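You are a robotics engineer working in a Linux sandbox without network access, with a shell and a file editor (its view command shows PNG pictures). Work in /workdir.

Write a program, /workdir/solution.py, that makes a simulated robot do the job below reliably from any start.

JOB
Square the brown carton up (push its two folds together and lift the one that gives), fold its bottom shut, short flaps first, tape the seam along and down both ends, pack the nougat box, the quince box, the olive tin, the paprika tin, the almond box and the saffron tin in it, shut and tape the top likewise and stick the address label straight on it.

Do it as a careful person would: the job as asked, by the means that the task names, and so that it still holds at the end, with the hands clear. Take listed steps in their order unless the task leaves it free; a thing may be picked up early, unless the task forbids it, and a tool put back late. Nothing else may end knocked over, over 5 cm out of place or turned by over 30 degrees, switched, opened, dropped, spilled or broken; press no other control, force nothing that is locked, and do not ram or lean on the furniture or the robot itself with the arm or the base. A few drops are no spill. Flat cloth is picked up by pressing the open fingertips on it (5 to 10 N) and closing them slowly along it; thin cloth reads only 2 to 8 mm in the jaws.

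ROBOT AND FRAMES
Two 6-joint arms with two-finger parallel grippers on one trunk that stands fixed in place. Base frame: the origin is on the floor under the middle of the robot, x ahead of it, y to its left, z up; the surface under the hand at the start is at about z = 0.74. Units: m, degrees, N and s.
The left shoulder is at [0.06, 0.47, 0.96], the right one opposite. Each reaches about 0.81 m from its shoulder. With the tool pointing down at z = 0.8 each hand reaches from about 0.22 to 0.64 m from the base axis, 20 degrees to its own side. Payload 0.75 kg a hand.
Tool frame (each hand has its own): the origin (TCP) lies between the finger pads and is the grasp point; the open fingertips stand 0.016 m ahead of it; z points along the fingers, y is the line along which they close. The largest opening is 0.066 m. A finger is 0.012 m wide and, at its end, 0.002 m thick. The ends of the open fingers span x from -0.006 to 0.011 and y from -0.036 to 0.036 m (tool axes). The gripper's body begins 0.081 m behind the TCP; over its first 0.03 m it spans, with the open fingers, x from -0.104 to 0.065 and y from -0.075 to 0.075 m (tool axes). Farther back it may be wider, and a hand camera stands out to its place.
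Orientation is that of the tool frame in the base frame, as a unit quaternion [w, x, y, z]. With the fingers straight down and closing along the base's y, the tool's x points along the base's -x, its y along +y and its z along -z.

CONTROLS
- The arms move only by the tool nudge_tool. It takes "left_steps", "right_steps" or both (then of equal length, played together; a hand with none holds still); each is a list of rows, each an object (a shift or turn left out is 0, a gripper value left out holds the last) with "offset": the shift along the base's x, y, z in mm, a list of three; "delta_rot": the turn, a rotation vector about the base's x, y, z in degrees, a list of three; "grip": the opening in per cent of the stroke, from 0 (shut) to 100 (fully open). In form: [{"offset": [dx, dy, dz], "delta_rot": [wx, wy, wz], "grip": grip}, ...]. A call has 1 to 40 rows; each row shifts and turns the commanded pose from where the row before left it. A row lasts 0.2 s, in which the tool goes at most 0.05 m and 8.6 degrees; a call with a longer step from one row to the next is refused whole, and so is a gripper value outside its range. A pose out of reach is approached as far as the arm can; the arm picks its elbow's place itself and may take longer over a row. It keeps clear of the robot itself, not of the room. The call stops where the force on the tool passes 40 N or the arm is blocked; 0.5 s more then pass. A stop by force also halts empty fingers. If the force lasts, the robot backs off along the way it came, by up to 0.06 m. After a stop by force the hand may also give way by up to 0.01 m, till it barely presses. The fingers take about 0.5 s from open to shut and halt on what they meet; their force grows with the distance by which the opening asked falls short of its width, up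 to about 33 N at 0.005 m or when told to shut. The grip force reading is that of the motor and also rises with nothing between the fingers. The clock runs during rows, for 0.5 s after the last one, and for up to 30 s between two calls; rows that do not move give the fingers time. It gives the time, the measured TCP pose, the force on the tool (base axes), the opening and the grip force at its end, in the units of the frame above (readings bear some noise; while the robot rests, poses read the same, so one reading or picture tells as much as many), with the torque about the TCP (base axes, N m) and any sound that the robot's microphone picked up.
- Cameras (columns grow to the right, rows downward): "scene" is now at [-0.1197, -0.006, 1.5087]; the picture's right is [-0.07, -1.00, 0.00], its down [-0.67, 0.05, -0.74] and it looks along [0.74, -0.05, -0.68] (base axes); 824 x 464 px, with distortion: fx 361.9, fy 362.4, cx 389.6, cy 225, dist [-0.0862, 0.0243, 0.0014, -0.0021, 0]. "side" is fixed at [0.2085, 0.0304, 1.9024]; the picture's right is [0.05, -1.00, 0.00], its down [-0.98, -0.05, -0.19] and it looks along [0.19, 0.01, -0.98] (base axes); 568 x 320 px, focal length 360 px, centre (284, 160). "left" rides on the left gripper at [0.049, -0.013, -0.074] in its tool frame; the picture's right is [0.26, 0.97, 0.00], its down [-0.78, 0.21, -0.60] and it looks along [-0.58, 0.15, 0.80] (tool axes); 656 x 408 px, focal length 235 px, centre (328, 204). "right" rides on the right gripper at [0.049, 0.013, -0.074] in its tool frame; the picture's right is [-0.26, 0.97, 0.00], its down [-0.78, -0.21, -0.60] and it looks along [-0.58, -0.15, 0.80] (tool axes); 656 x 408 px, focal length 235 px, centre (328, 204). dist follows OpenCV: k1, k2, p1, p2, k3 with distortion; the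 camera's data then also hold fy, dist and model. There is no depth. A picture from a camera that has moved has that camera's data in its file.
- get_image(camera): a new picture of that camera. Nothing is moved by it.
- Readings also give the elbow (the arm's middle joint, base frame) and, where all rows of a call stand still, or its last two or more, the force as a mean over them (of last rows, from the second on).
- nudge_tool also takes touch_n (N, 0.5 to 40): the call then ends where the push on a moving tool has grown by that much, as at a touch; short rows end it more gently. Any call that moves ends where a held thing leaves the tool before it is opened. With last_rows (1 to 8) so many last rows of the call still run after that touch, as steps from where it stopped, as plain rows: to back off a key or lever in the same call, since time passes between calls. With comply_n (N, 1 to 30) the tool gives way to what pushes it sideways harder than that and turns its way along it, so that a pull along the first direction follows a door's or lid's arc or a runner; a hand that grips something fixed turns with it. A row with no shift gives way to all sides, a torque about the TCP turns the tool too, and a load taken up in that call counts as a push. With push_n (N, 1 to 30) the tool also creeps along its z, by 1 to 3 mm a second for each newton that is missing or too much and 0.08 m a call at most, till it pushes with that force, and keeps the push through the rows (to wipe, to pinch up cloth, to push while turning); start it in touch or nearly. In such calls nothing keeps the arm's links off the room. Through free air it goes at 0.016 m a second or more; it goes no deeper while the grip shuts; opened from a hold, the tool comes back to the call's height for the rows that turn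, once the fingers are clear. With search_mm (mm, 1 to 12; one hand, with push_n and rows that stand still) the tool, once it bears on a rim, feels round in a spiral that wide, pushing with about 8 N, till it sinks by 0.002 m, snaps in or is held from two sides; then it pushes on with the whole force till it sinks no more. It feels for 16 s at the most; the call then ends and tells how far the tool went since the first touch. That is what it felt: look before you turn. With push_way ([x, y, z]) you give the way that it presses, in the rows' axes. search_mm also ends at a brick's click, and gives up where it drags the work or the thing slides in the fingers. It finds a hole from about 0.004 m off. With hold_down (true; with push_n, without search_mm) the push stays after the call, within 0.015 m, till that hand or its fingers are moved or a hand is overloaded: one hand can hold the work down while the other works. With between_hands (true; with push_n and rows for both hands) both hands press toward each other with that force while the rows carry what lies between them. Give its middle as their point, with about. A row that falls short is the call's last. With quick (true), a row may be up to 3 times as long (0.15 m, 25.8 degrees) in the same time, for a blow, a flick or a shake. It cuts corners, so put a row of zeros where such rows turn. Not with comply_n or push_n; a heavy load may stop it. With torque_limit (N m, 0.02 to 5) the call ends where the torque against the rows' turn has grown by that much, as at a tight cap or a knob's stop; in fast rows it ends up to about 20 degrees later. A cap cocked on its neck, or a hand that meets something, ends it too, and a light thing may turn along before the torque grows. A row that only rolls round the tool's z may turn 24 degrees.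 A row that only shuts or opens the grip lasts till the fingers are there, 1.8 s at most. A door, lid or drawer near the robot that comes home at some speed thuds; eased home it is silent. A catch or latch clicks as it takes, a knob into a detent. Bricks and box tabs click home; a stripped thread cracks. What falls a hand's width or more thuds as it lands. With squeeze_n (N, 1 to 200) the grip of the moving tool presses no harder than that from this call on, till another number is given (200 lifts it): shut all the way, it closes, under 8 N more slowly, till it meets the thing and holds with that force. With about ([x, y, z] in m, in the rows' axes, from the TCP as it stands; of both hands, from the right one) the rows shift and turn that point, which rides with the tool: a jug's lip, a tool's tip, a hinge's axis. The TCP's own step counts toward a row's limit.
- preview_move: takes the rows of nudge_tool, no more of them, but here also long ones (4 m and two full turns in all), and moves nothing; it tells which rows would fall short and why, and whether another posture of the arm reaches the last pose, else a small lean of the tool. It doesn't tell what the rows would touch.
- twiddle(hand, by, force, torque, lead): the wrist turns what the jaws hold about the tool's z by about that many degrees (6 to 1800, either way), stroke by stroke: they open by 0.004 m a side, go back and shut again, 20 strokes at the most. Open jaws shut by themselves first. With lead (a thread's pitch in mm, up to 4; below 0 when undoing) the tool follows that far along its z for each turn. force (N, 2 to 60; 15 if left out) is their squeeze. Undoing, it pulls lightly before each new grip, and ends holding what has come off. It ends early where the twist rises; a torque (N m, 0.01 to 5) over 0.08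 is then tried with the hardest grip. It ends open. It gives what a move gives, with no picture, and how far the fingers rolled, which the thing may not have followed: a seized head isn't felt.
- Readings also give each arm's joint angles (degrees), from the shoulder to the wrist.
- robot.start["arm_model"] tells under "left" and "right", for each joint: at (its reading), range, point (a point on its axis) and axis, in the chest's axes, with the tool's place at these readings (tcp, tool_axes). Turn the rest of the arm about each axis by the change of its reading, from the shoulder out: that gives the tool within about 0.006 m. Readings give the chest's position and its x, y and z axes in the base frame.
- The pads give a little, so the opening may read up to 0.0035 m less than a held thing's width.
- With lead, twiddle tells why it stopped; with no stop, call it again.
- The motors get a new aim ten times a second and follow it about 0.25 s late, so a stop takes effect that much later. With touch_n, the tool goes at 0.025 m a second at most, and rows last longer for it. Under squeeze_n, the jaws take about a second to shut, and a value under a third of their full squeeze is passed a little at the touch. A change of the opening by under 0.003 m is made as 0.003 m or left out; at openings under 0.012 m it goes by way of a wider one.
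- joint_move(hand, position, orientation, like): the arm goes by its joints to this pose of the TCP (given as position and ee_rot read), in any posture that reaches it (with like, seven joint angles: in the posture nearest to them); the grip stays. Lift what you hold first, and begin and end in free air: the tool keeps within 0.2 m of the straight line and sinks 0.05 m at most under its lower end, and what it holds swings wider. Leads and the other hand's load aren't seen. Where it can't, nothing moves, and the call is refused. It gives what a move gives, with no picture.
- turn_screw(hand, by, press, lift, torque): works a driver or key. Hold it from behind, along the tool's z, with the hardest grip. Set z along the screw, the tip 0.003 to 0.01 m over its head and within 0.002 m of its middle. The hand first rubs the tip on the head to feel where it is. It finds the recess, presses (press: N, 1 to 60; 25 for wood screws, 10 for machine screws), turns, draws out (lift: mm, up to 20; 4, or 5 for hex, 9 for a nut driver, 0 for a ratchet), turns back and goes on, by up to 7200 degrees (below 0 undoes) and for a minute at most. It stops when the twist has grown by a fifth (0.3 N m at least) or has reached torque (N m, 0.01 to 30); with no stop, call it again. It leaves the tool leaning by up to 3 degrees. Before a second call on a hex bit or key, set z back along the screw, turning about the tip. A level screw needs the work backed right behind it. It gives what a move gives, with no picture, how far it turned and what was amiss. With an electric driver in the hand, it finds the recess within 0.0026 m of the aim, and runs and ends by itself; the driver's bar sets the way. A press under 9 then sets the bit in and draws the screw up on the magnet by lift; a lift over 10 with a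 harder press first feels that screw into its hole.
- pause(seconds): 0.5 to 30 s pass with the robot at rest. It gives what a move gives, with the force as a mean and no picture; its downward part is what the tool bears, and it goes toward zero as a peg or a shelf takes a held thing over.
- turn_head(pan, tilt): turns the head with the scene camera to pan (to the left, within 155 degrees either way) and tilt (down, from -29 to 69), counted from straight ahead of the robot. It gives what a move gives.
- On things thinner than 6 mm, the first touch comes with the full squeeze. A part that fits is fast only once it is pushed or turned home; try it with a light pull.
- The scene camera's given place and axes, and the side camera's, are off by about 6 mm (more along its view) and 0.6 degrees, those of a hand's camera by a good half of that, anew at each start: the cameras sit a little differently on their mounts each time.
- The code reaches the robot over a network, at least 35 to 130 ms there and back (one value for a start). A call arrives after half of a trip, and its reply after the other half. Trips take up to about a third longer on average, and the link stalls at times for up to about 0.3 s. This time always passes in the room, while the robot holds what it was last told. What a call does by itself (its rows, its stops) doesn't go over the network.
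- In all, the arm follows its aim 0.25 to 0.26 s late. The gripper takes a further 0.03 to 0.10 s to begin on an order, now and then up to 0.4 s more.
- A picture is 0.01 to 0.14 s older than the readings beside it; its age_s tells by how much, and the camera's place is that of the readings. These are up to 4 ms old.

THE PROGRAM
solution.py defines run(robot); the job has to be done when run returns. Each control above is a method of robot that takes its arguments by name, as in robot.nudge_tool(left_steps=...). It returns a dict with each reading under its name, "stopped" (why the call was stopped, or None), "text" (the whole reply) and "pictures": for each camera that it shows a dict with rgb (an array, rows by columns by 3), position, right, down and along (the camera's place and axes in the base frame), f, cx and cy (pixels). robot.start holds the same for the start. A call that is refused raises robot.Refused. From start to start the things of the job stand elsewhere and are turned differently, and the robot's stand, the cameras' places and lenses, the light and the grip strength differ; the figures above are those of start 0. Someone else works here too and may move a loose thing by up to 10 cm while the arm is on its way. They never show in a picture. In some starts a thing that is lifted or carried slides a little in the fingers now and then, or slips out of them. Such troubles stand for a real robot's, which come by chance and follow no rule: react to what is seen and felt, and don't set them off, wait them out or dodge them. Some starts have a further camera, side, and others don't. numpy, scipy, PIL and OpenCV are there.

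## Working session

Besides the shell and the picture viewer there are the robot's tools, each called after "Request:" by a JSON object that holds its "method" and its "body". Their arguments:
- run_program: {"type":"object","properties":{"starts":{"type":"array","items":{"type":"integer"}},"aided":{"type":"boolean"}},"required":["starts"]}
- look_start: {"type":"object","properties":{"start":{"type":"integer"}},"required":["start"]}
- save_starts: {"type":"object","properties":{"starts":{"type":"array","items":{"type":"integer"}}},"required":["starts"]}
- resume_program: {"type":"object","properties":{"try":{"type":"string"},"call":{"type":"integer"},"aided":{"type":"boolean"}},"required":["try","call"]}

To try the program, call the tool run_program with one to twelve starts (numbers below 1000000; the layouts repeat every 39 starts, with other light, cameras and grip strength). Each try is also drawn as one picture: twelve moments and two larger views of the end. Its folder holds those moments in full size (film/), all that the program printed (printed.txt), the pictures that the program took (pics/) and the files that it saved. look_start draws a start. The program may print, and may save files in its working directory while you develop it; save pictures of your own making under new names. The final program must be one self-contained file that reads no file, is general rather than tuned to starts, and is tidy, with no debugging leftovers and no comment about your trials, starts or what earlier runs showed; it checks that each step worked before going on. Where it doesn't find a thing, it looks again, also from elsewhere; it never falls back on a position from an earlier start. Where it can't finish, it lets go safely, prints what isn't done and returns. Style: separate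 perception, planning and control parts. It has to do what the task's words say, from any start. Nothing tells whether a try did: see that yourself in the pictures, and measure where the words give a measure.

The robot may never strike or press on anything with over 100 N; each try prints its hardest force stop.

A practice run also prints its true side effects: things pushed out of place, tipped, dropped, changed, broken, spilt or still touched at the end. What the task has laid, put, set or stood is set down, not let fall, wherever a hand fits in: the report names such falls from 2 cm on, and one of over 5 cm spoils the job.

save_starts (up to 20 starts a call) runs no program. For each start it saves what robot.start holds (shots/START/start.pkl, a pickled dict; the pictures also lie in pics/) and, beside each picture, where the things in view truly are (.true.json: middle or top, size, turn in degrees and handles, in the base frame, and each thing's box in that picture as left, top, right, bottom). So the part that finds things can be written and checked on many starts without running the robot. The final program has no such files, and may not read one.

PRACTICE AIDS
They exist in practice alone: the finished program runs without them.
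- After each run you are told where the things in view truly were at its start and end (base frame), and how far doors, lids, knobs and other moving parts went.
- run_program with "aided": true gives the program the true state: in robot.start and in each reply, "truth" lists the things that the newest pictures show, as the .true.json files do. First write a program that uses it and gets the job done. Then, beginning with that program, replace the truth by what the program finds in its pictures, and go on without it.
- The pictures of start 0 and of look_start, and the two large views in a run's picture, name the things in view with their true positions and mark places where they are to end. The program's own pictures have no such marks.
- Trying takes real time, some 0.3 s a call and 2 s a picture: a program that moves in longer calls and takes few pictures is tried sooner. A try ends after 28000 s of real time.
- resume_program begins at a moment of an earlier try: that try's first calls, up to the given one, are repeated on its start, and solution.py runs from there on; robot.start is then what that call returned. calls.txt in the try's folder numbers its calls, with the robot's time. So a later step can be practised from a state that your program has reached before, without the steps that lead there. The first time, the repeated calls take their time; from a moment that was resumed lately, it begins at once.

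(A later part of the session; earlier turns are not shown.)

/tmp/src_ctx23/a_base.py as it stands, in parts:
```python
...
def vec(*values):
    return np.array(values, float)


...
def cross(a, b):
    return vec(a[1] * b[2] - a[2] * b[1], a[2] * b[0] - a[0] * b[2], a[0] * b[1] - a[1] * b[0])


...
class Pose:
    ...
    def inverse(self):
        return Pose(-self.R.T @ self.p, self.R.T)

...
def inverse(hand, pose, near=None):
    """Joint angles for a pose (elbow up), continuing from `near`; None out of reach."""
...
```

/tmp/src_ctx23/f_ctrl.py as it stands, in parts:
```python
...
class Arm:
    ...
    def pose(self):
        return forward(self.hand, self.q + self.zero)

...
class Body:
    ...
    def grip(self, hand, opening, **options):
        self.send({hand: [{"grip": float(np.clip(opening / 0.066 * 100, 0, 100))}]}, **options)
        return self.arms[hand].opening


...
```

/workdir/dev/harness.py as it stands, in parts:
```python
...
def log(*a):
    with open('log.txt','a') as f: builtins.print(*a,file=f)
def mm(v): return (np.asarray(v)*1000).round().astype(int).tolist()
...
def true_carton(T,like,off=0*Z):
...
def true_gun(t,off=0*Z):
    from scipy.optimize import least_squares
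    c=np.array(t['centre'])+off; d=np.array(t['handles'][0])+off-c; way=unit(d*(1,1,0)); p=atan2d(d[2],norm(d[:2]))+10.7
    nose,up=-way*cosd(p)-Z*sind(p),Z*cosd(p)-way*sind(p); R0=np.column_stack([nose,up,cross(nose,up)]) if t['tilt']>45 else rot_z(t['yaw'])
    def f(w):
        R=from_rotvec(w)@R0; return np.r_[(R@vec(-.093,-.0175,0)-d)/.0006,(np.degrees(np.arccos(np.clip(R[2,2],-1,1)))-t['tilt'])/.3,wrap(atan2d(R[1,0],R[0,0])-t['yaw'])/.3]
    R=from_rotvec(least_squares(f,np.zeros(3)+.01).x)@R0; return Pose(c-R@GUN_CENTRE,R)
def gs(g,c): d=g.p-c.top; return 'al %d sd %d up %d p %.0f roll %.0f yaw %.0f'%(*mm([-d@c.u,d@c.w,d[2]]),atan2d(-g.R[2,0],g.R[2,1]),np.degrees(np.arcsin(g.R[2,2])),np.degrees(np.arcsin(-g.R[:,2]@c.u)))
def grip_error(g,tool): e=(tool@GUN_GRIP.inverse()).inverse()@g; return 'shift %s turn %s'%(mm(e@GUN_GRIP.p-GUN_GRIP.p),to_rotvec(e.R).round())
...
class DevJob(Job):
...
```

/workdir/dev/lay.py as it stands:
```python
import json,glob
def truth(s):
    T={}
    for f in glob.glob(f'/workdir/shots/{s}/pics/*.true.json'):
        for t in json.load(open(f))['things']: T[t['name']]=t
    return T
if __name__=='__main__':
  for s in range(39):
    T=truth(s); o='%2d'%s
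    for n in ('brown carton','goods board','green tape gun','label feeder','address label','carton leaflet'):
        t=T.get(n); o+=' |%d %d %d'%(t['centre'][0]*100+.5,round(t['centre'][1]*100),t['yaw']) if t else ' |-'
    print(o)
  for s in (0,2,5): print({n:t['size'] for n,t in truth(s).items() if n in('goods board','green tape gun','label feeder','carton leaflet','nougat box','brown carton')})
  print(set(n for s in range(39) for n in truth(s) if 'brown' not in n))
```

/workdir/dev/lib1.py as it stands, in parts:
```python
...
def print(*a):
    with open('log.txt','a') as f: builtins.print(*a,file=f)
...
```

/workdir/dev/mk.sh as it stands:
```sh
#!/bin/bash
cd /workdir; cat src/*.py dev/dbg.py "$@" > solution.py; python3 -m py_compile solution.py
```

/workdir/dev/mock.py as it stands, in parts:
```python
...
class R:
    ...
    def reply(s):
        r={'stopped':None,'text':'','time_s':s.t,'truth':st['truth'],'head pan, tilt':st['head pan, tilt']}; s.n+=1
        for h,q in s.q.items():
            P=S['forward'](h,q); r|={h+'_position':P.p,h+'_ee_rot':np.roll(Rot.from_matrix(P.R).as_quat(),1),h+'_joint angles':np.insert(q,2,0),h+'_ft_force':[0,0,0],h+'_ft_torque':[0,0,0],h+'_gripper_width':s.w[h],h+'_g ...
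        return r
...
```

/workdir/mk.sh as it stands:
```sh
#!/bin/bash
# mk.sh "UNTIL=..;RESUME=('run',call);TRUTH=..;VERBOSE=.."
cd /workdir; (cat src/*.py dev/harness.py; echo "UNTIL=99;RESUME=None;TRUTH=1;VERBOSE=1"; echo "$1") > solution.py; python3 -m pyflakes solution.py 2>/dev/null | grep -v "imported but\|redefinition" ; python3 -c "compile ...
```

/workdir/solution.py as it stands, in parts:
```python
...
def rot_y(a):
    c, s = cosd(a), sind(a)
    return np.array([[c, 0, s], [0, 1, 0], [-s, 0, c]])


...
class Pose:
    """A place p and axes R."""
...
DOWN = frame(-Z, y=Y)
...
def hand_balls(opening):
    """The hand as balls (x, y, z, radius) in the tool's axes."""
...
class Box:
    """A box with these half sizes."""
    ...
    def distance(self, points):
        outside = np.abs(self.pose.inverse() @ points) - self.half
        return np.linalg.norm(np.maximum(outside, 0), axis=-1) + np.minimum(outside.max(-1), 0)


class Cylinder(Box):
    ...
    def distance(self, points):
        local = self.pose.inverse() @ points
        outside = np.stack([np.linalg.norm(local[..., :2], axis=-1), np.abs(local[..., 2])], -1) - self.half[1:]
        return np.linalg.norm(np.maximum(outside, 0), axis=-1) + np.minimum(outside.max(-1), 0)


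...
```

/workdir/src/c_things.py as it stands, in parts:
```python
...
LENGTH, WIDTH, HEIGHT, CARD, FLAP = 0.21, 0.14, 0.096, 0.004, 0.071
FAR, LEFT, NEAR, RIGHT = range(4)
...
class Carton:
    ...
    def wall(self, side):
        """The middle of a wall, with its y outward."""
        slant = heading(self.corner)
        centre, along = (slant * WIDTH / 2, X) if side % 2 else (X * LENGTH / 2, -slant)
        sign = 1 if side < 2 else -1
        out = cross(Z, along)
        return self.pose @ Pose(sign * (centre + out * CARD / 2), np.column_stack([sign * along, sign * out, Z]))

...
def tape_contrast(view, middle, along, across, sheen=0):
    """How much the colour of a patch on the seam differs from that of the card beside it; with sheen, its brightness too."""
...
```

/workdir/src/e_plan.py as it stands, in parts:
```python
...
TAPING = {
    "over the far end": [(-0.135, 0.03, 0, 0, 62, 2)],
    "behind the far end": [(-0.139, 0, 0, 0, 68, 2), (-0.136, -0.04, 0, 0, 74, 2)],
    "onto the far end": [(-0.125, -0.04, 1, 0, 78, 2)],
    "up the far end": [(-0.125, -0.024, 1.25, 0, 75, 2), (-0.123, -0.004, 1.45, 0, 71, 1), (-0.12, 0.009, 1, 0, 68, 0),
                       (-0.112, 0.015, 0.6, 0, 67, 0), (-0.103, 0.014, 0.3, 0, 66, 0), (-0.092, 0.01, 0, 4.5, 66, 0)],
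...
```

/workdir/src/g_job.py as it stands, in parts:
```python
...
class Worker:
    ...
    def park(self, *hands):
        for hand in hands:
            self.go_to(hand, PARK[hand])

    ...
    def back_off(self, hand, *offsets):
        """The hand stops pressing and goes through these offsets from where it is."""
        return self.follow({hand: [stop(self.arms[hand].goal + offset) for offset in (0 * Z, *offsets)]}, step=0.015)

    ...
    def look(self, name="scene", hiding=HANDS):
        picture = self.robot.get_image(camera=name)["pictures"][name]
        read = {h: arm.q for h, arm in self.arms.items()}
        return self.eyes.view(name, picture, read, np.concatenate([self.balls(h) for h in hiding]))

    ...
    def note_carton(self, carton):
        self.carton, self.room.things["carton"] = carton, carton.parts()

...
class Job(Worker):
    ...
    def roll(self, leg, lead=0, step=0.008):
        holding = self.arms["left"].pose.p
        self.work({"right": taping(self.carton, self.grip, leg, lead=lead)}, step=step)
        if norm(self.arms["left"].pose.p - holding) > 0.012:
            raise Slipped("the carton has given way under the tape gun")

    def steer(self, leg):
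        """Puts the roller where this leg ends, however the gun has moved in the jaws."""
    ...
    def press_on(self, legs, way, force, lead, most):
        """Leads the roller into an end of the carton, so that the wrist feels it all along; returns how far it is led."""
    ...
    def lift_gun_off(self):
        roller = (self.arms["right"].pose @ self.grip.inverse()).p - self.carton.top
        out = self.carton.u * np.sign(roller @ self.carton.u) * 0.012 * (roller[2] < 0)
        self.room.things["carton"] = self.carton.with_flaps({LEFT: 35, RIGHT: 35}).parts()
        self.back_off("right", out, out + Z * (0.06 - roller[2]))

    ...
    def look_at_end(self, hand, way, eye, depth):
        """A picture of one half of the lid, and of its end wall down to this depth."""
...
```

View /workdir/tmp/a.png

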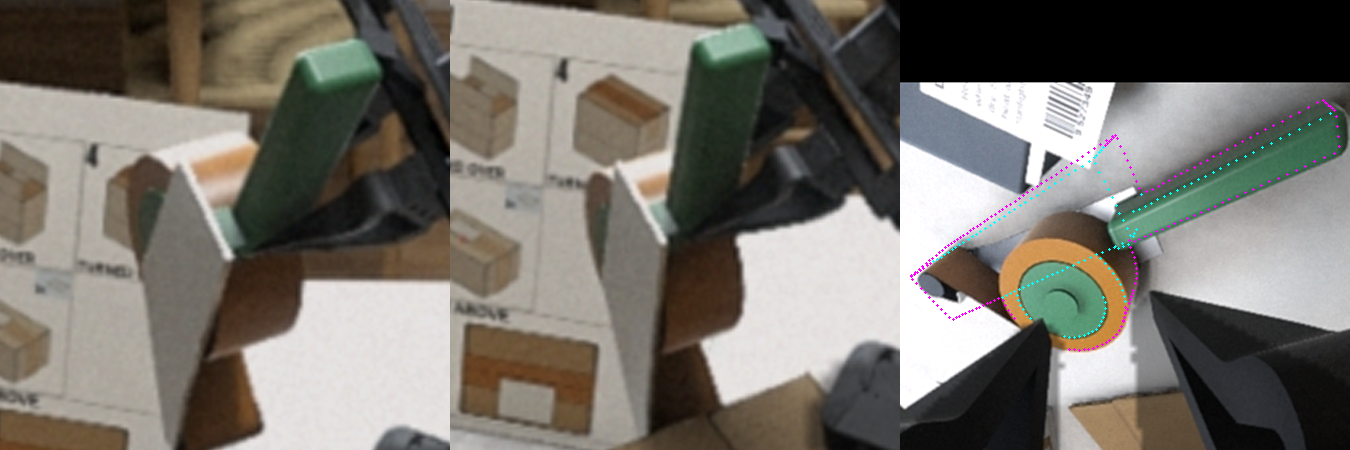

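```bash
cd /workdir && cat > tmp/far.txt <<'E'
def _tell(s,what):
    a=s.arms['right']; s.look(); t=s.seen.get('green tape gun'); t=t and true_gun(t,s.off); c=true_carton(s.seen,s.carton,s.off)
    F=(s.t6-a.twist)/(cross((a.pose@s.grip.inverse()).p-a.pose.p,-s.carton.u)@a.pose.R[:,2])
    log('X',what,'F%.1f w%.1f gf%.0f'%(F,a.opening*1000,s.body.reply['right_grip_force']),t and gs(t,s.carton),t and grip_error(t,a.pose),c and mm((c.middle-s.carton.middle)@c.u))
def _lt(s):
    s.roll('behind the far end', step=0.015); s.steer('behind the far end'); s.t6=s.arms['right'].twist; _tell(s,'free')
    lead=s.press_on(['onto the far end'], -s.carton.u, *PRESS); _tell(s,' '.join(s.L))
    for i,row in enumerate(TAPING['up the far end']):
        TAPING[('up',i)]=[row]
        if i<3: s.roll(('up',i),lead); _tell(s,i)
    TAPING['rest']=TAPING['up the far end'][3:]+TAPING['to the left hand']; s.roll('rest',lead)
    s.lift_gun_off(); s.back_off('left', s.carton.w*.04+Z*.04); s.park('left'); s.back_off('right',-s.carton.w*.15); s.note_carton(s.carton)
    v=s.look_at_end("left", 1, (0.165, 0.07,.09), 0.064); wall=s.carton.wall(FAR)
    log('X FAR',mm([tape_contrast(v, wall @ vec(0, CARD / 2, HEIGHT / 2 - d/1000), Z, wall.R[:, 0]) for d in range(6,50,6)]))
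    raise KeyboardInterrupt
DevJob.lay_tape=_lt
_run=run
def run(robot):
    try: _run(robot)
    except KeyboardInterrupt: pass
PRESS=(5.2,.014,.018)
E
./mk.sh "UNTIL=5;RESUME=('129_start464',216);TRUTH=0;VERBOSE=0
$(cat tmp/far.txt)"
```

```text
(no output)
```

Request:
{"method": "resume_program", "body": {"try": "129_start464", "call": 216, "aided": true}}

```text
start 464: the program ran to its end; ended at 540 s after 38 calls; force stops 0; side effects: pc gun is still touched; picture: runs/130_start464/film.png
truly, at the start (base frame, m): brown carton middle [0.365, 0.212, 0.742], turned -77.0 degrees; nougat box middle [0.397, 0.609, 0.762], turned 4.0 degrees; brown carton inside top [0.324, 0.202, 0.813], turned -77.0 degrees; quince box middle [0.351, 0.526, 0.767], turned 4.0 degrees; olive tin middle [0.455, 0.533, 0.765], turned 4.0 degrees; paprika tin middle [0.346, 0.446, 0.77], turned 4.0 degrees; almond box middle [0.46, 0.453, 0.768], turned 4.0 degrees; saffron tin middle [0.407, 0.385, 0.762], turned 4.0 degrees; address label middle [0.431, -0.337, 0.815], turned -123.0 degrees; brown carton back bottom flap middle [0.316, 0.056, 0.751], turned to 0.0 degrees (shut 90.0, open 0.0); brown carton back wall middle [0.397, 0.076, 0.751], turned to 178.0 degrees (shut 90.0, open 0.0); goods board middle [0.404, 0.51, 0.745], turned 4.0 degrees; brown carton front bottom flap middle [0.283, 0.192, 0.742], turned to 0.0 degrees (shut 90.0, open 0.0); brown carton left top flap middle [0.434, 0.265, 0.748], turned to 0.0 degrees (shut 90.0, open 0.0); brown carton left wall middle [0.357, 0.246, 0.748], turned to 2.0 degrees (shut 90.0, open 0.0); brown carton left bottom flap middle [0.279, 0.227, 0.748], turned to 0.0 degrees (shut 90.0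, open 0.0)
truly, at the end (base frame, m): brown carton middle [0.334, 0.005, 0.859], turned -151.0 degrees; nougat box middle [0.397, 0.609, 0.762], turned 4.0 degrees; brown carton inside top [0.369, -0.058, 0.901], turned -151.0 degrees; quince box middle [0.351, 0.526, 0.767], turned 4.0 degrees; olive tin middle [0.455, 0.533, 0.765], turned 4.0 degrees; paprika tin middle [0.346, 0.446, 0.77], turned 4.0 degrees; almond box middle [0.46, 0.453, 0.768], turned 4.0 degrees; saffron tin middle [0.407, 0.385, 0.762], turned 4.0 degrees; address label middle [0.431, -0.337, 0.815], turned -123.0 degrees; green tape gun middle [0.475, -0.171, 1.114], turned 37.0 degrees; brown carton back bottom flap middle [0.386, -0.09, 0.907], turned to 90.3 degrees (shut 90.0, open 0.0); brown carton left bottom flap middle [0.431, -0.024, 0.903], turned to 90.0 degrees (shut 90.0, open 0.0); brown carton back wall middle [0.403, -0.121, 0.859], turned to 90.2 degrees (shut 90.0, open 0.0); brown carton right bottom flap middle [0.306, -0.093, 0.903], turned to 90.0 degrees (shut 90.0, open 0.0); brown carton front bottom flap middle [0.351, -0.026, 0.907], turned to 90.3 degrees (shut 90.0, open 0.0); goods board middle [0.404, 0.51, 0.745], turned 4.0 degrees
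truly, parts that move: brown carton back bottom flap turns from 90 (shut) to 0 (open) degrees: 0 at the start, -9.1 to 90.8 on the way, 90.3 at the end; brown carton back wall turns from 90 (shut) to 0 (open) degrees: 178 at the start, 45 to 178 on the way, 90.2 at the end; brown carton front bottom flap turns from 90 (shut) to 0 (open) degrees: 0 at the start, -2 to 90.8 on the way, 90.3 at the end; brown carton left top flap turns from 90 (shut) to 0 (open) degrees: 0 at the start, 0 to 0 on the way, 0 at the end; brown carton left wall turns from 90 (shut) to 0 (open) degrees: 2 at the start, 2 to 135 on the way, 89.8 at the end; brown carton left bottom flap turns from 90 (shut) to 0 (open) degrees: 0 at the start, 0 to 139.2 on the way, 90 at the end; brown carton back top flap turns from 90 (shut) to 0 (open) degrees: 0 at the start, -1.7 to 4.9 on the way, 2.2 at the end; brown carton front top flap turns from 90 (shut) to 0 (open) degrees: 0 at the start, -3.1 to 2.1 on the way, 0.1 at the end
```

```bash
cd /workdir && cat $(ls -d runs/*|tail -1)/log.txt | cut -c1-200
```

```text
== taping the bottom call 216 t479
X free F0.0 w21.8 gf20 al -136 sd -1 up -41 p 74 roll -0 yaw 3 shift [5, 1, 5] turn [-0.  0. -1.] 0
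X 14:3.2 18:3.3 F3.3 w21.9 gf21 al -121 sd -8 up -41 p 76 roll -0 yaw 5 shift [5, 1, 5] turn [1. 1. 1.] 0
X 0 F3.1 w22.4 gf20 al -122 sd 0 up -26 p 74 roll -3 yaw 6 shift [5, 1, 5] turn [3. 3. 3.] 0
X 1 F2.9 w22.4 gf22 al -120 sd 5 up 1 p 71 roll -4 yaw 2 shift [5, 0, 6] turn [2. 4. 4.] 0
X 2 F0.1 w22.1 gf21 al -111 sd 6 up 9 p 69 roll -3 yaw -2 shift [7, 1, 6] turn [1. 4. 2.] 0
   lift off 247 None
X FAR [15, 13, 20, 25, 30, 32, 34, 37]
cpu 4
```

```bash
cd /workdir && for d in runs/12[1-6]_*; do echo $d $(tail -3 $d/solution.py | grep PRESS | cut -c1-150); grep -h "FAR\|onto the far\|'up'" $d/log.txt | cut -c1-110; done; sed -n '/^def clasping/,/^def [a-z_]*(.*):$/p;/^def stations/,/^def taping_station/p' src/e_plan.py; grep -n "def facing" -A12 src/c_things.py
```

```text
runs/121_start411
    onto the far end lead 12.0 t6 -0.38 al -122 sd -6 up -37 p 79 roll -0 yaw 3
    onto the far end lead 17.0 t6 -0.42 al -117 sd -7 up -37 p 80 roll 0 yaw 2
    onto the far end lead 20.0 t6 -0.49 al -115 sd -8 up -37 p 81 roll 0 yaw 3
runs/122_start411
    onto the far end lead 17.0 t6 -0.46 al -117 sd -7 up -40 p 80 roll 0 yaw 2
    onto the far end lead 22.0 t6 -0.50 al -112 sd -8 up -40 p 82 roll 0 yaw 3
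    onto the far end lead 27.0 t6 -0.51 al -106 sd -8 up -44 p 83 roll 0 yaw 3
    onto the far end lead 30.0 t6 -0.45 al -104 sd -8 up -39 p 83 roll 0 yaw 4
    ('up', 0) lead 30.0 t6 -0.31 al -104 sd -8 up -27 p 82 roll 0 yaw 3
    ('up', 1) lead 30.0 t6 -0.37 al -103 sd -9 up -7 p 78 roll 1 yaw 2
    ('up', 2) lead 30.0 t6 -0.01 al -99 sd -1 up 10 p 73 roll -0 yaw 0
FAR [416, 398, 223, 11, 1, 4, 2, 1]
runs/123_start411
    onto the far end lead 17.0 t6 -0.45 al -117 sd -7 up -38 p 81 roll 0 yaw 7
    ('up', 0) lead 17.0 t6 -0.38 al -116 sd -8 up -24 p 81 roll 0 yaw 7
    ('up', 1) lead 17.0 t6 -0.36 al -114 sd -8 up -5 p 80 roll 0 yaw 6
    ('up', 2) lead 17.0 t6 0.14 al -108 sd 0 up 7 p 77 roll 0 yaw 2
FAR [9, 1, 2, 0, 3, 2, 2, 1]
runs/124_start411
runs/125_start411
runs/126_start411
    onto the far end lead 12.0 t6 -0.39 al -121 sd -6 up -38 p 79 roll 0 yaw 2
    onto the far end lead 16.0 t6 -0.41 al -117 sd -7 up -38 p 80 roll 0 yaw 2
    onto the far end lead 18.0 t6 -0.43 al -115 sd -7 up -38 p 80 roll 0 yaw 2
    ('up', 0) lead 18.0 t6 -0.34 al -111 sd -9 up -25 p 79 roll 0 yaw 3
    ('up', 1) lead 18.0 t6 -0.31 al -105 sd -9 up -5 p 76 roll 0 yaw 2
    ('up', 2) lead 18.0 t6 0.06 al -104 sd 0 up 10 p 72 roll -0 yaw 0
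FAR [420, 401, 386, 370, 367, 329, 45, 4]
def clasping(carton, goal, hand):
    """Ways to take a corner of the carton between the open fingers and, with the other hand, slide it to the goal."""
    side, strokes = 1 if hand == "left" else -1, []
    squeeze = 6 * (carton.stance == UPRIGHT)
    for slant, tilt in itertools.product((35, 25, 50), (65, 52)):
        corner = X * LENGTH / 2 + heading(carton.corner) * WIDTH / 2 + (0.004, 0.004, 0)
        between = (corner - vec(cosd(slant), sind(slant), 0) * 0.024) * side + Z * 0.028
        local = at_edge(between, frame(leaning(-heading(90 - slant) * side, tilt), x=-Z), BACK_EDGE)
        places = [part_way(carton, goal, part).pose for part in np.linspace(0, 1, 5)]
        before, after = ([stop(place @ (local + heading(45) * side * back + Z * up)) for back, up in
                          ((0.05, 0.03), (0.02, 0.003), (0.002, 0))] for place in (places[0], places[-1]))
        strokes.append(before + [stop(place @ local, -place.R @ unit(corner) * side * squeeze) for place in places] + after[::-1])
    return strokes


SQUARE = 90.6  # folding the flaps takes a little off the corner's angle


def truing(carton, hand, beyond):
def stations(carton):
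    grid = itertools.product(np.arange(0.355, 0.45, 0.015), np.arange(-0.135, 0.1, 0.015), (22, 28, 33, 39, 46))
    return [carton.moved(numbers) for numbers in grid]


def taping_station(room, carton):
50:    def facing(self, yaw):
51-        """The same standing carton, with its x the way that is nearer to yaw."""
52-        halves = round((yaw - self.yaw) / 180)
53-        return Carton(*self.numbers + (0, 0, 180 * halves, 0), self.stance, np.roll(self.flaps, 2 * halves))
54-
55-    def wall(self, side):
56-        """The middle of a wall, with its y outward."""
57-        slant = heading(self.corner)
58-        centre, along = (slant * WIDTH / 2, X) if side % 2 else (X * LENGTH / 2, -slant)
59-        sign = 1 if side < 2 else -1
60-        out = cross(Z, along)
61-        return self.pose @ Pose(sign * (centre + out * CARD / 2), np.column_stack([sign * along, sign * out, Z]))
62-
```

```bash
cd /workdir && cat >> tmp/far.txt <<'E'
def slewed(d,dp=0):
    for leg,n in (('behind the far end',2),('onto the far end',1),('up the far end',2)):
        TAPING[leg]=[(*r[:4],r[4]+dp,r[5]+d) if i<n else r for i,r in enumerate(TAPING[leg])]
E
./mk.sh "UNTIL=5;RESUME=('129_start464',216);TRUTH=0;VERBOSE=0
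$(cat tmp/far.txt)
slewed(-4);PRESS=(5.2,.010,.012)"
```

```text
(no output)
```

Request:
{"method": "resume_program", "body": {"try": "129_start464", "call": 216, "aided": true}}

```text
start 464: the program ran to its end; ended at 543 s after 41 calls; force stops 0; side effects: pc gun is still touched; picture: runs/131_start464/film.png
truly, at the start (base frame, m): brown carton middle [0.365, 0.212, 0.742], turned -77.0 degrees; nougat box middle [0.397, 0.609, 0.762], turned 4.0 degrees; brown carton inside top [0.324, 0.202, 0.813], turned -77.0 degrees; quince box middle [0.351, 0.526, 0.767], turned 4.0 degrees; olive tin middle [0.455, 0.533, 0.765], turned 4.0 degrees; paprika tin middle [0.346, 0.446, 0.77], turned 4.0 degrees; almond box middle [0.46, 0.453, 0.768], turned 4.0 degrees; saffron tin middle [0.407, 0.385, 0.762], turned 4.0 degrees; address label middle [0.431, -0.337, 0.815], turned -123.0 degrees; brown carton back bottom flap middle [0.316, 0.056, 0.751], turned to 0.0 degrees (shut 90.0, open 0.0); brown carton back wall middle [0.397, 0.076, 0.751], turned to 178.0 degrees (shut 90.0, open 0.0); goods board middle [0.404, 0.51, 0.745], turned 4.0 degrees; brown carton front bottom flap middle [0.283, 0.192, 0.742], turned to 0.0 degrees (shut 90.0, open 0.0); brown carton left top flap middle [0.434, 0.265, 0.748], turned to 0.0 degrees (shut 90.0, open 0.0); brown carton left wall middle [0.357, 0.246, 0.748], turned to 2.0 degrees (shut 90.0, open 0.0); brown carton left bottom flap middle [0.279, 0.227, 0.748], turned to 0.0 degrees (shut 90.0, open 0.0)
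truly, at the end (base frame, m): brown carton middle [0.334, 0.006, 0.859], turned -151.0 degrees; nougat box middle [0.397, 0.609, 0.762], turned 4.0 degrees; brown carton inside top [0.368, -0.057, 0.901], turned -151.0 degrees; quince box middle [0.351, 0.526, 0.767], turned 4.0 degrees; olive tin middle [0.455, 0.533, 0.765], turned 4.0 degrees; paprika tin middle [0.346, 0.446, 0.77], turned 4.0 degrees; almond box middle [0.46, 0.453, 0.768], turned 4.0 degrees; saffron tin middle [0.407, 0.385, 0.762], turned 4.0 degrees; address label middle [0.431, -0.337, 0.815], turned -123.0 degrees; green tape gun middle [0.477, -0.175, 1.111], turned 31.0 degrees; brown carton back bottom flap middle [0.386, -0.089, 0.907], turned to 90.3 degrees (shut 90.0, open 0.0); brown carton left bottom flap middle [0.431, -0.023, 0.903], turned to 90.0 degrees (shut 90.0, open 0.0); brown carton back wall middle [0.403, -0.12, 0.859], turned to 90.2 degrees (shut 90.0, open 0.0); brown carton right bottom flap middle [0.306, -0.092, 0.903], turned to 90.0 degrees (shut 90.0, open 0.0); brown carton front bottom flap middle [0.351, -0.026, 0.907], turned to 90.3 degrees (shut 90.0, open 0.0); goods board middle [0.404, 0.51, 0.745], turned 4.0 degrees
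truly, parts that move: brown carton back bottom flap turns from 90 (shut) to 0 (open) degrees: 0 at the start, 0 to 90.8 on the way, 90.3 at the end; brown carton back wall turns from 90 (shut) to 0 (open) degrees: 178 at the start, 90.1 to 178 on the way, 90.2 at the end; brown carton front bottom flap turns from 90 (shut) to 0 (open) degrees: 0 at the start, 0 to 90.8 on the way, 90.3 at the end; brown carton left top flap turns from 90 (shut) to 0 (open) degrees: 0 at the start, 0 to 0 on the way, 0 at the end; brown carton left wall turns from 90 (shut) to 0 (open) degrees: 2 at the start, 2 to 89.8 on the way, 89.8 at the end; brown carton left bottom flap turns from 90 (shut) to 0 (open) degrees: 0 at the start, 0 to 96.6 on the way, 90 at the end; brown carton right bottom flap turns from 90 (shut) to 0 (open) degrees: 96.6 at the start, 90 to 96.6 on the way, 90 at the end; brown carton right wall turns from 90 (shut) to 0 (open) degrees: 89.9 at the start, 89.8 to 89.9 on the way, 89.8 at the end
```

```bash
cd /workdir && cat $(ls -d runs/*|tail -1)/log.txt | cut -c1-200
```

```text
== taping the bottom call 216 t479
X free F0.0 w21.8 gf21 al -138 sd -2 up -39 p 73 roll 0 yaw 0 shift [4, 1, 5] turn [ 1. -0. -1.] 0
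X 10:3.7 12:2.8 F2.8 w21.9 gf22 al -121 sd -5 up -40 p 75 roll -0 yaw 2 shift [5, 1, 6] turn [1. 0. 1.] 0
X 0 F3.2 w22.1 gf21 al -121 sd -5 up -30 p 73 roll -1 yaw 2 shift [5, 0, 6] turn [2. 1. 2.] 0
X 1 F1.8 w22.1 gf21 al -119 sd -3 up 3 p 71 roll -1 yaw -3 shift [5, 1, 6] turn [1. 1. 2.] 0
X 2 F0.1 w21.9 gf21 al -111 sd 0 up 7 p 70 roll -1 yaw -1 shift [6, 0, 6] turn [1. 1. 0.] 0
   lift off 250 None
X FAR [16, 17, 29, 24, 27, 33, 35, 38]
cpu 5
```

```bash
cd /workdir && export PYTHONPATH=dev:tmp:$PYTHONPATH OMP_NUM_THREADS=1; grep -h "^GUN_GRIP" runs/*/solution.py | cut -c1-140 | uniq -c; cat > tmp/g1.py <<'E'
from vz import *
def ev(x,z,t,flat=.013):
    g=Pose(vec(x,.0325,z),rot_y(t)@DOWN)
    P=np.array([(u,0,s) for s in np.linspace(.016,-.045,62) for u in np.linspace(-.0022-(.016-s)*.174,.0098+(.016-s)*.174,30)]); Q=g@P
    m=(abs(Q[:,2])<flat)&(Q[:,0]<-.1665); a,b=Q[m,0].min(),Q[m,0].max()
    H=Box(Pose(vec(-.229,.032,0),np.eye(3)),(.0645,.009,.0155)); B=hand_balls(.022)[16:]
    d=(H.distance(g@B[:,:3])-B[:,3]).min(); e=g.inverse()@vec(-.2935,.032,.0155)
    print(mm([x,z]),t,'span',mm(b-a),'F21 %.1f'%(21*(b-a)/-(a+b)*2),'lowest',mm(Q[:,2].min()),'frontmost',mm(Q[:,0].max()),'palm',mm(d),'cam',mm(H.distance(g@np.array([[.049,.013,-.074]]))[0]),'end',mm(e[[0,2]]))
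for a in ((-.183,.003,-44),(-.178,.008,-44),(-.18,-.002,-45),(-.183,-.005,-45)): ev(*a)
for t in (-40,-35,-30,-20):
    for x,z in ((-.18,0),(-.18,-.004),(-.183,-.008)): ev(x,z,t)
E
python3 tmp/g1.py
```

```text
     10 GUN_GRIP = Pose(vec(-0.178, 0.0355, -0.004), rot_y(-42) @ DOWN)
    144 GUN_GRIP = Pose(vec(-0.179, 0.0325, -0.004), rot_y(-42) @ DOWN)
     30 GUN_GRIP, *MOVING_GRIPS = (Pose(vec(-0.179, 0.0325, -0.004), rot_y(tilt) @ DOWN) for tilt in (-42, -10, 15))
     35 GUN_GRIP, *MOVING_GRIPS = (Pose(vec(-0.178, 0.0325, z), rot_y(tilt) @ DOWN) for z, tilt in ((0.008, -44), (-0.004, -10), (-0.004, 15)))
[-183, 3] -44 span 47 F21 5.1 lowest -15 frontmost -170 palm 1 cam 8 end [71, -86]
[-178, 8] -44 span 38 F21 4.3 lowest -10 frontmost -165 palm 6 cam 13 end [78, -86]
[-180, -2] -45 span 55 F21 5.9 lowest -20 frontmost -167 palm -5 cam 5 end [68, -93]
[-183, -5] -45 span 57 F21 6.0 lowest -23 frontmost -170 palm -8 cam 4 end [64, -93]
[-180, 0] -40 span 46 F21 5.1 lowest -19 frontmost -168 palm 5 cam 11 end [77, -85]
[-180, -4] -40 span 50 F21 5.4 lowest -23 frontmost -168 palm 1 cam 7 end [74, -88]
[-183, -8] -40 span 52 F21 5.5 lowest -27 frontmost -171 palm -3 cam 5 end [70, -89]
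[-180, 0] -35 span 41 F21 4.6 lowest -19 frontmost -169 palm 14 cam 18 end [84, -78]
[-180, -4] -35 span 43 F21 4.7 lowest -23 frontmost -169 palm 10 cam 14 end [82, -81]
[-183, -8] -35 span 46 F21 4.8 lowest -27 frontmost -172 palm 6 cam 10 end [77, -83]
[-180, 0] -30 span 36 F21 4.1 lowest -19 frontmost -170 palm 22 cam 25 end [91, -70]
[-180, -4] -30 span 38 F21 4.2 lowest -23 frontmost -170 palm 18 cam 21 end [89, -74]
[-183, -8] -30 span 40 F21 4.3 lowest -27 frontmost -173 palm 14 cam 17 end [84, -76]
[-180, 0] -20 span 29 F21 3.2 lowest -18 frontmost -172 palm 36 cam 38 end [101, -53]
[-180, -4] -20 span 30 F21 3.4 lowest -22 frontmost -172 palm 32 cam 34 end [100, -57]
[-183, -8] -20 span 32 F21 3.5 lowest -26 frontmost -175 palm 28 cam 30 end [96, -60]
```

```bash
cd /workdir && ./mk.sh "UNTIL=5;RESUME=('129_start464',216);TRUTH=0;VERBOSE=0
$(cat tmp/far.txt)
slewed(-2,7);PRESS=(5.2,.014,.016)"
```

```text
(no output)
```

Request:
{"method": "resume_program", "body": {"try": "129_start464", "call": 216, "aided": true}}

```text
start 464: the program ran to its end; ended at 540 s after 40 calls; force stops 0; side effects: pc gun is still touched; picture: runs/132_start464/film.png
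truly, at the start (base frame, m): brown carton middle [0.365, 0.212, 0.742], turned -77.0 degrees; nougat box middle [0.397, 0.609, 0.762], turned 4.0 degrees; brown carton inside top [0.324, 0.202, 0.813], turned -77.0 degrees; quince box middle [0.351, 0.526, 0.767], turned 4.0 degrees; olive tin middle [0.455, 0.533, 0.765], turned 4.0 degrees; paprika tin middle [0.346, 0.446, 0.77], turned 4.0 degrees; almond box middle [0.46, 0.453, 0.768], turned 4.0 degrees; saffron tin middle [0.407, 0.385, 0.762], turned 4.0 degrees; address label middle [0.431, -0.337, 0.815], turned -123.0 degrees; brown carton back bottom flap middle [0.316, 0.056, 0.751], turned to 0.0 degrees (shut 90.0, open 0.0); brown carton back wall middle [0.397, 0.076, 0.751], turned to 178.0 degrees (shut 90.0, open 0.0); goods board middle [0.404, 0.51, 0.745], turned 4.0 degrees; brown carton front bottom flap middle [0.283, 0.192, 0.742], turned to 0.0 degrees (shut 90.0, open 0.0); brown carton left top flap middle [0.434, 0.265, 0.748], turned to 0.0 degrees (shut 90.0, open 0.0); brown carton left wall middle [0.357, 0.246, 0.748], turned to 2.0 degrees (shut 90.0, open 0.0); brown carton left bottom flap middle [0.279, 0.227, 0.748], turned to 0.0 degrees (shut 90.0, open 0.0)
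truly, at the end (base frame, m): brown carton middle [0.334, 0.006, 0.859], turned -151.0 degrees; nougat box middle [0.397, 0.609, 0.762], turned 4.0 degrees; brown carton inside top [0.368, -0.057, 0.901], turned -151.0 degrees; quince box middle [0.351, 0.526, 0.767], turned 4.0 degrees; olive tin middle [0.455, 0.533, 0.765], turned 4.0 degrees; paprika tin middle [0.346, 0.446, 0.77], turned 4.0 degrees; almond box middle [0.46, 0.453, 0.768], turned 4.0 degrees; saffron tin middle [0.407, 0.385, 0.762], turned 4.0 degrees; address label middle [0.431, -0.337, 0.815], turned -123.0 degrees; green tape gun middle [0.478, -0.174, 1.116], turned 35.0 degrees; brown carton back bottom flap middle [0.386, -0.089, 0.907], turned to 90.0 degrees (shut 90.0, open 0.0); brown carton left bottom flap middle [0.431, -0.023, 0.903], turned to 89.7 degrees (shut 90.0, open 0.0); brown carton back wall middle [0.403, -0.12, 0.859], turned to 90.2 degrees (shut 90.0, open 0.0); brown carton right bottom flap middle [0.306, -0.092, 0.903], turned to 89.7 degrees (shut 90.0, open 0.0); brown carton front bottom flap middle [0.351, -0.026, 0.907], turned to 90.0 degrees (shut 90.0, open 0.0); goods board middle [0.404, 0.51, 0.745], turned 4.0 degrees
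truly, parts that move: brown carton back bottom flap turns from 90 (shut) to 0 (open) degrees: 0 at the start, 0 to 90.8 on the way, 90 at the end; brown carton back wall turns from 90 (shut) to 0 (open) degrees: 178 at the start, 90.1 to 178 on the way, 90.2 at the end; brown carton front bottom flap turns from 90 (shut) to 0 (open) degrees: 0 at the start, 0 to 90.8 on the way, 90 at the end; brown carton left top flap turns from 90 (shut) to 0 (open) degrees: 0 at the start, 0 to 0 on the way, 0 at the end; brown carton left wall turns from 90 (shut) to 0 (open) degrees: 2 at the start, 2 to 89.8 on the way, 89.8 at the end; brown carton left bottom flap turns from 90 (shut) to 0 (open) degrees: 0 at the start, 0 to 96.6 on the way, 89.7 at the end; brown carton right bottom flap turns from 90 (shut) to 0 (open) degrees: 96.6 at the start, 89.7 to 96.6 on the way, 89.7 at the end; brown carton right wall turns from 90 (shut) to 0 (open) degrees: 89.9 at the start, 89.8 to 89.9 on the way, 89.8 at the end
```

```bash
cd /workdir && cat $(ls -d runs/*|tail -1)/log.txt | cut -c1-200; ./mk.sh "UNTIL=5;RESUME=('129_start464',216);TRUTH=0;VERBOSE=0
$(cat tmp/far.txt)
GUN_GRIP=Pose(vec(-.177,.0325,-.001),rot_y(-40)@DOWN)"
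```

```text
== taping the bottom call 216 t479
X free F0.0 w21.8 gf21 al -136 sd -4 up -45 p 76 roll 1 yaw 7 shift [6, 1, 4] turn [-1.  0. -1.] 0
X 14:4.0 16:4.0 F4.0 w21.9 gf22 al -123 sd -9 up -40 p 80 roll -0 yaw 7 shift [6, 2, 5] turn [-1.  1.  1.] 0
X 0 F3.4 w21.9 gf21 al -122 sd -8 up -27 p 78 roll -1 yaw 8 shift [6, 1, 5] turn [0. 2. 1.] 0
X 1 F3.5 w22.3 gf21 al -124 sd 3 up -6 p 74 roll -4 yaw 8 shift [7, 1, 5] turn [3. 4. 3.] 0
X 2 F0.3 w22.1 gf20 al -116 sd 7 up 6 p 68 roll -4 yaw 0 shift [7, 0, 5] turn [2. 4. 2.] 0
   lift off 249 None
X FAR [16, 21, 21, 27, 25, 28, 34, 37]
cpu 3
```

Request:
{"method": "resume_program", "body": {"try": "129_start464", "call": 216, "aided": true}}

```text
start 464: the program ran to its end; ended at 537 s after 38 calls; force stops 0; side effects: pc gun is still touched; picture: runs/133_start464/film.png
truly, at the start (base frame, m): brown carton middle [0.365, 0.212, 0.742], turned -77.0 degrees; nougat box middle [0.397, 0.609, 0.762], turned 4.0 degrees; brown carton inside top [0.324, 0.202, 0.813], turned -77.0 degrees; quince box middle [0.351, 0.526, 0.767], turned 4.0 degrees; olive tin middle [0.455, 0.533, 0.765], turned 4.0 degrees; paprika tin middle [0.346, 0.446, 0.77], turned 4.0 degrees; almond box middle [0.46, 0.453, 0.768], turned 4.0 degrees; saffron tin middle [0.407, 0.385, 0.762], turned 4.0 degrees; address label middle [0.431, -0.337, 0.815], turned -123.0 degrees; brown carton back bottom flap middle [0.316, 0.056, 0.751], turned to 0.0 degrees (shut 90.0, open 0.0); brown carton back wall middle [0.397, 0.076, 0.751], turned to 178.0 degrees (shut 90.0, open 0.0); goods board middle [0.404, 0.51, 0.745], turned 4.0 degrees; brown carton front bottom flap middle [0.283, 0.192, 0.742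], turned to 0.0 degrees (shut 90.0, open 0.0); brown carton left top flap middle [0.434, 0.265, 0.748], turned to 0.0 degrees (shut 90.0, open 0.0); brown carton left wall middle [0.357, 0.246, 0.748], turned to 2.0 degrees (shut 90.0, open 0.0); brown carton left bottom flap middle [0.279, 0.227, 0.748], turned to 0.0 degrees (shut 90.0, open 0.0)
truly, at the end (base frame, m): brown carton middle [0.334, 0.005, 0.859], turned -151.0 degrees; nougat box middle [0.397, 0.609, 0.762], turned 4.0 degrees; brown carton inside top [0.368, -0.058, 0.901], turned -151.0 degrees; quince box middle [0.351, 0.526, 0.767], turned 4.0 degrees; olive tin middle [0.455, 0.533, 0.765], turned 4.0 degrees; paprika tin middle [0.346, 0.446, 0.77], turned 4.0 degrees; almond box middle [0.46, 0.453, 0.768], turned 4.0 degrees; saffron tin middle [0.407, 0.385, 0.762], turned 4.0 degrees; address label middle [0.431, -0.337, 0.815], turned -123.0 degrees; green tape gun middle [0.476, -0.173, 1.108], turned 33.0 degrees; brown carton back bottom flap middle [0.386, -0.089, 0.907], turned to 90.3 degrees (shut 90.0, open 0.0); brown carton left bottom flap middle [0.431, -0.023, 0.903], turned to 90.0 degrees (shut 90.0, open 0.0); brown carton right bottom flap middle [0.306, -0.092, 0.903], turned to 90.0 degrees (shut 90.0, open 0.0); brown carton back wall middle [0.403, -0.121, 0.859], turned to 90.2 degrees (shut 90.0, open 0.0); brown carton front bottom flap middle [0.351, -0.026, 0.907], turned to 90.3 degrees (shut 90.0, open 0.0); goods board middle [0.404, 0.51, 0.745], turned 4.0 degrees
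truly, parts that move: brown carton back bottom flap turns from 90 (shut) to 0 (open) degrees: 0 at the start, 0 to 90.8 on the way, 90.3 at the end; brown carton back wall turns from 90 (shut) to 0 (open) degrees: 178 at the start, 90.1 to 178 on the way, 90.2 at the end; brown carton front bottom flap turns from 90 (shut) to 0 (open) degrees: 0 at the start, 0 to 90.8 on the way, 90.3 at the end; brown carton left top flap turns from 90 (shut) to 0 (open) degrees: 0 at the start, 0 to 0 on the way, 0 at the end; brown carton left wall turns from 90 (shut) to 0 (open) degrees: 2 at the start, 2 to 89.8 on the way, 89.8 at the end; brown carton left bottom flap turns from 90 (shut) to 0 (open) degrees: 0 at the start, 0 to 96.6 on the way, 90 at the end; brown carton right bottom flap turns from 90 (shut) to 0 (open) degrees: 96.6 at the start, 90 to 96.6 on the way, 90 at the end; brown carton right wall turns from 90 (shut) to 0 (open) degrees: 89.9 at the start, 89.8 to 89.9 on the way, 89.8 at the end
```

```bash
cd /workdir && cat $(ls -d runs/*|tail -1)/log.txt | cut -c1-200
```

```text
== taping the bottom call 216 t479
X free F0.0 w21.9 gf21 al -137 sd -2 up -43 p 74 roll 0 yaw 2 shift [5, 1, 4] turn [ 1. -1. -1.] 0
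X 14:3.6 18:3.4 F3.4 w22.3 gf21 al -122 sd -1 up -41 p 77 roll -1 yaw 4 shift [6, 1, 4] turn [1. 0. 2.] 0
X 0 F3.2 w22.4 gf21 al -123 sd 4 up -26 p 75 roll -3 yaw 4 shift [6, 1, 4] turn [2. 2. 3.] 0
X 1 F2.9 w23.0 gf21 al -122 sd 7 up -6 p 72 roll -4 yaw -0 shift [7, 1, 6] turn [1. 3. 4.] 0
X 2 F0.3 w22.3 gf21 al -112 sd 10 up 7 p 69 roll -4 yaw -2 shift [7, 0, 5] turn [1. 3. 2.] 0
   lift off 247 None
X FAR [15, 14, 18, 26, 27, 34, 34, 38]
cpu 3
```

```bash
cd /workdir && for f in leaning at_edge part_way shifting truing rate best_stroke dragging taping_margins within_reach; do sed -n "/^def $f(/,/^\$/p" src/e_plan.py; done; grep -n "^PLATFORM\|^BACK_EDGE" src/e_plan.py; sed -n 1,49p src/c_things.py
```

```text
def leaning(toward, tilt):
    """The direction that points down, and by tilt toward a level direction."""
    return -Z * cosd(tilt) + toward * sind(tilt)

def at_edge(point, R, x):
    """The tool's pose that has this point on the fingertips' end, so far along the tool's x."""
    return Pose(point - R @ vec(x, 0, TIP), R)

def part_way(carton, goal, part):
    return carton.moved(carton.numbers[:3] + (goal.numbers[:3] - carton.numbers[:3]) * part)

def shifting(carton, goal):
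    """Ways to pinch a raised long flap and slide the empty carton by it."""
    strokes, sides = [], [side for side in (LEFT, RIGHT) if carton.flaps[side] < 15 and carton.stance == ON_FLAPS]
    for skew, side, roll in itertools.product((0, 20, -20), sides, (1, -1)):
        poses = [c.flap(side, c.flaps[side]).pose @ Pose(Z * 0.021, frame(leaning(X, skew), y=roll * Y))
                 for c in (part_way(carton, goal, part) for part in np.linspace(0, 1, 9))]
        before, after = (pose - pose.R[:, 2] * 0.045 for pose in (poses[0], poses[-1]))
        strokes.append([stop(p) for p in [before, poses[0], *(p + Z * 0.002 for p in poses), after]])
    return strokes

def truing(carton, hand, beyond):
    """Ways to take a sharp corner of the standing carton between the fingers, push it so far beyond square and let it back."""
    sharp = 1 if carton.corner < SQUARE else -1
    out = unit(carton.pose.R @ (X * LENGTH + heading(carton.corner) * WIDTH * sharp))
    out = out * np.sign(out[1]) * (1 if hand == "left" else -1)
    near, far = (norm(X * LENGTH + heading(angle) * WIDTH) / 2 + 0.005 - 0.023 / np.tan(np.radians(angle / 2))
                 for angle in (90 + (carton.corner - 90) * sharp, 90 + (SQUARE - 90) * sharp + beyond))
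    return [[stop(at_edge(carton.middle + out * reach + Z * up, frame(leaning(-out, tilt), x=-Z), BACK_EDGE))
             for reach, up in ((near + 0.045, 0.04), (near + 0.015, 0.022), (far, 0.02), (near + 0.005, 0.02), (near + 0.045, 0.04))]
            for tilt in (70, 60, 52)]

def rate(hand, stroke, gap_at, flipped=False):
    """The least margin along a stroke, in degrees and millimetres alike, and its first posture."""
    q = inverse(hand, stroke[0][0])
    postures = [flip(q) if flipped and q is not None else q]
    for pose, _ in stroke[1:]:
        postures.append(None if postures[-1] is None else inverse(hand, pose, postures[-1]))
    if postures[-1] is None:
        return -99.0, None
    joints = min(min(joint_margin(q), abs(q[4]) - 10, q[2] - 30) for q in postures)
    joints -= 25 * (min(map(joint_margin, postures)) < -1.5)
    return min(joints, 1000 * gap_at(postures), *(1000 * platform_gap(pose) for pose, _ in stroke)), postures[0]

def best_stroke(hand, strokes, gap_at, near, flips=(False,), enough=12):
    """The margin, index and first posture of the best of these strokes; earlier ones are preferred."""
    rated = [(*rate(hand, stroke, gap_at, flipped), i) for i, stroke in enumerate(strokes) for flipped in flips]
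    margin, q, i = max(rated, key=lambda r: -99 if r[1] is None else
                       min(r[0], enough) - 0.01 * np.abs(r[1] - near).max() - 3 * r[2] / len(strokes))
    return margin, i, q

def dragging(carton, goal):
    """Both hands press on the flat carton and take it along; they let go after stop -3."""
    strokes = {h: [] for h in HANDS}
    for hand, side in zip(HANDS, (1, -1)):
        spots = [c.middle + heading(90 + c.yaw - (carton.yaw + goal.yaw) / 2) * side * 0.09
                 for c in (part_way(carton, goal, part) for part in np.linspace(0, 1, 5))]
        farthest = max(spots, key=lambda spot: norm(spot - SHOULDER[hand])) + Z * 0.04
        R = frame(within_reach(hand, farthest, leaning(-Y * side, 8)), y=Y)
        poses = [at_edge(spot + Z * 0.004, R, TIP_MIDDLE) for spot in spots]
        force = unit(spots[-1] - spots[0]) * 2 - Z * 6
        strokes[hand] = ([stop(poses[0] + Z * 0.06), stop(poses[0] + Z * 0.012), stop(poses[0]), stop(poses[0], -Z * 6)]
                         + [stop(pose, force) for pose in poses[1:]] + [stop(poses[-1] + Z * 0.003), stop(poses[-1] + Z * 0.06)])
    return strokes

def taping_margins(room, c):
    yield carton_room(room, c) - 10
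    yield rehearse(room, "left", [spanning(c)[::7] + pinning(c)[-1:]], 0.066)
    yield rehearse(room, "right", [taping(c, GUN_GRIP, *TAPING, ease=1.5)], 0.018, but=("gun",), load=gun_load(GUN_GRIP))
    yield fetching_room(room.gun_home, c)
    for hand in HANDS:
        yield rehearse(room, hand, [stroke[::4] for stroke in closing(c, hand)], 0)
    if c.stance == UPRIGHT:
        yield rehearse(room, "right", [stroke[::2] for stroke in laying(c, 1, 0, label_pinch(0))], 0.008, (True, False))

def within_reach(hand, point, z):
    """z, leant away from the shoulder till the wrist is well within reach."""
    away = unit((point - SHOULDER[hand]) * (1, 1, 0))
    for _ in range(60):
        if norm(point - z * (HAND_LENGTH + TIP) - SHOULDER[hand]) < 0.575:
            break
        z = unit(z + away * 0.02)
    return z

14:PLATFORM = block((-0.3, -0.7, 0), (0.168, 0.7, 0.824))
147:BACK_EDGE, TIP_MIDDLE, FRONT_EDGE = -0.006, 0.0025, 0.011

# ======================================================================================
# Perception: the things of the job
# ======================================================================================

LYING, ON_FLAPS, UPRIGHT = "lying", "on its flaps", "upright"
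LENGTH, WIDTH, HEIGHT, CARD, FLAP = 0.21, 0.14, 0.096, 0.004, 0.071
FAR, LEFT, NEAR, RIGHT = range(4)


def brown(view):
    return view.tint(32, 8, 0.24, 0.62)


def card(view):
    """Once the carton stands open, the faces that look up may be bleached, and its shadow is brownish too."""
    return view.tint(34, 9, np.interp(view.value, (0.35, 0.6), (0.3, 0.16)), 0.64)


class Carton:
    """The carton as a tube: x along its long walls, z toward the end that is being worked on.

    corner is the angle between the walls; flaps tells how far those of that end are folded in.
    """

    def __init__(self, x, y, yaw, corner, stance, flaps=(0, 0, 0, 0)):
        self.numbers, self.stance, self.flaps = vec(x, y, yaw, corner), stance, np.array(flaps, float)
        self.yaw, self.corner, self.u = yaw, corner, heading(yaw)
        self.w = cross(Z, self.u)
        if stance == LYING:
            self.pose = Pose(vec(x, y, TABLE + CARD + WIDTH / 2 * sind(corner)), frame(-self.w, x=self.u))
        else:
            self.pose = Pose(vec(x, y, TABLE + HEIGHT / 2 + (FLAP if stance == ON_FLAPS else CARD / 2)), rot_z(yaw))
        self.middle = self.pose.p
        self.top = self.middle + Z * (HEIGHT + CARD) / 2

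    def moved(self, numbers):
        return Carton(*numbers, *self.numbers[len(numbers):], self.stance, self.flaps)

    def gap(self, other):
        """How far the other is from it, a turn counting by the way of its corners."""
        return norm(other.numbers[:2] - self.numbers[:2]) + 0.002 * abs(other.yaw - self.yaw)

    def opened(self, corner=90):
        return self.moved((*self.numbers[:3], corner))

    def with_flaps(self, angles):
        return Carton(*self.numbers, self.stance, [angles.get(side, old) for side, old in enumerate(self.flaps)])
```

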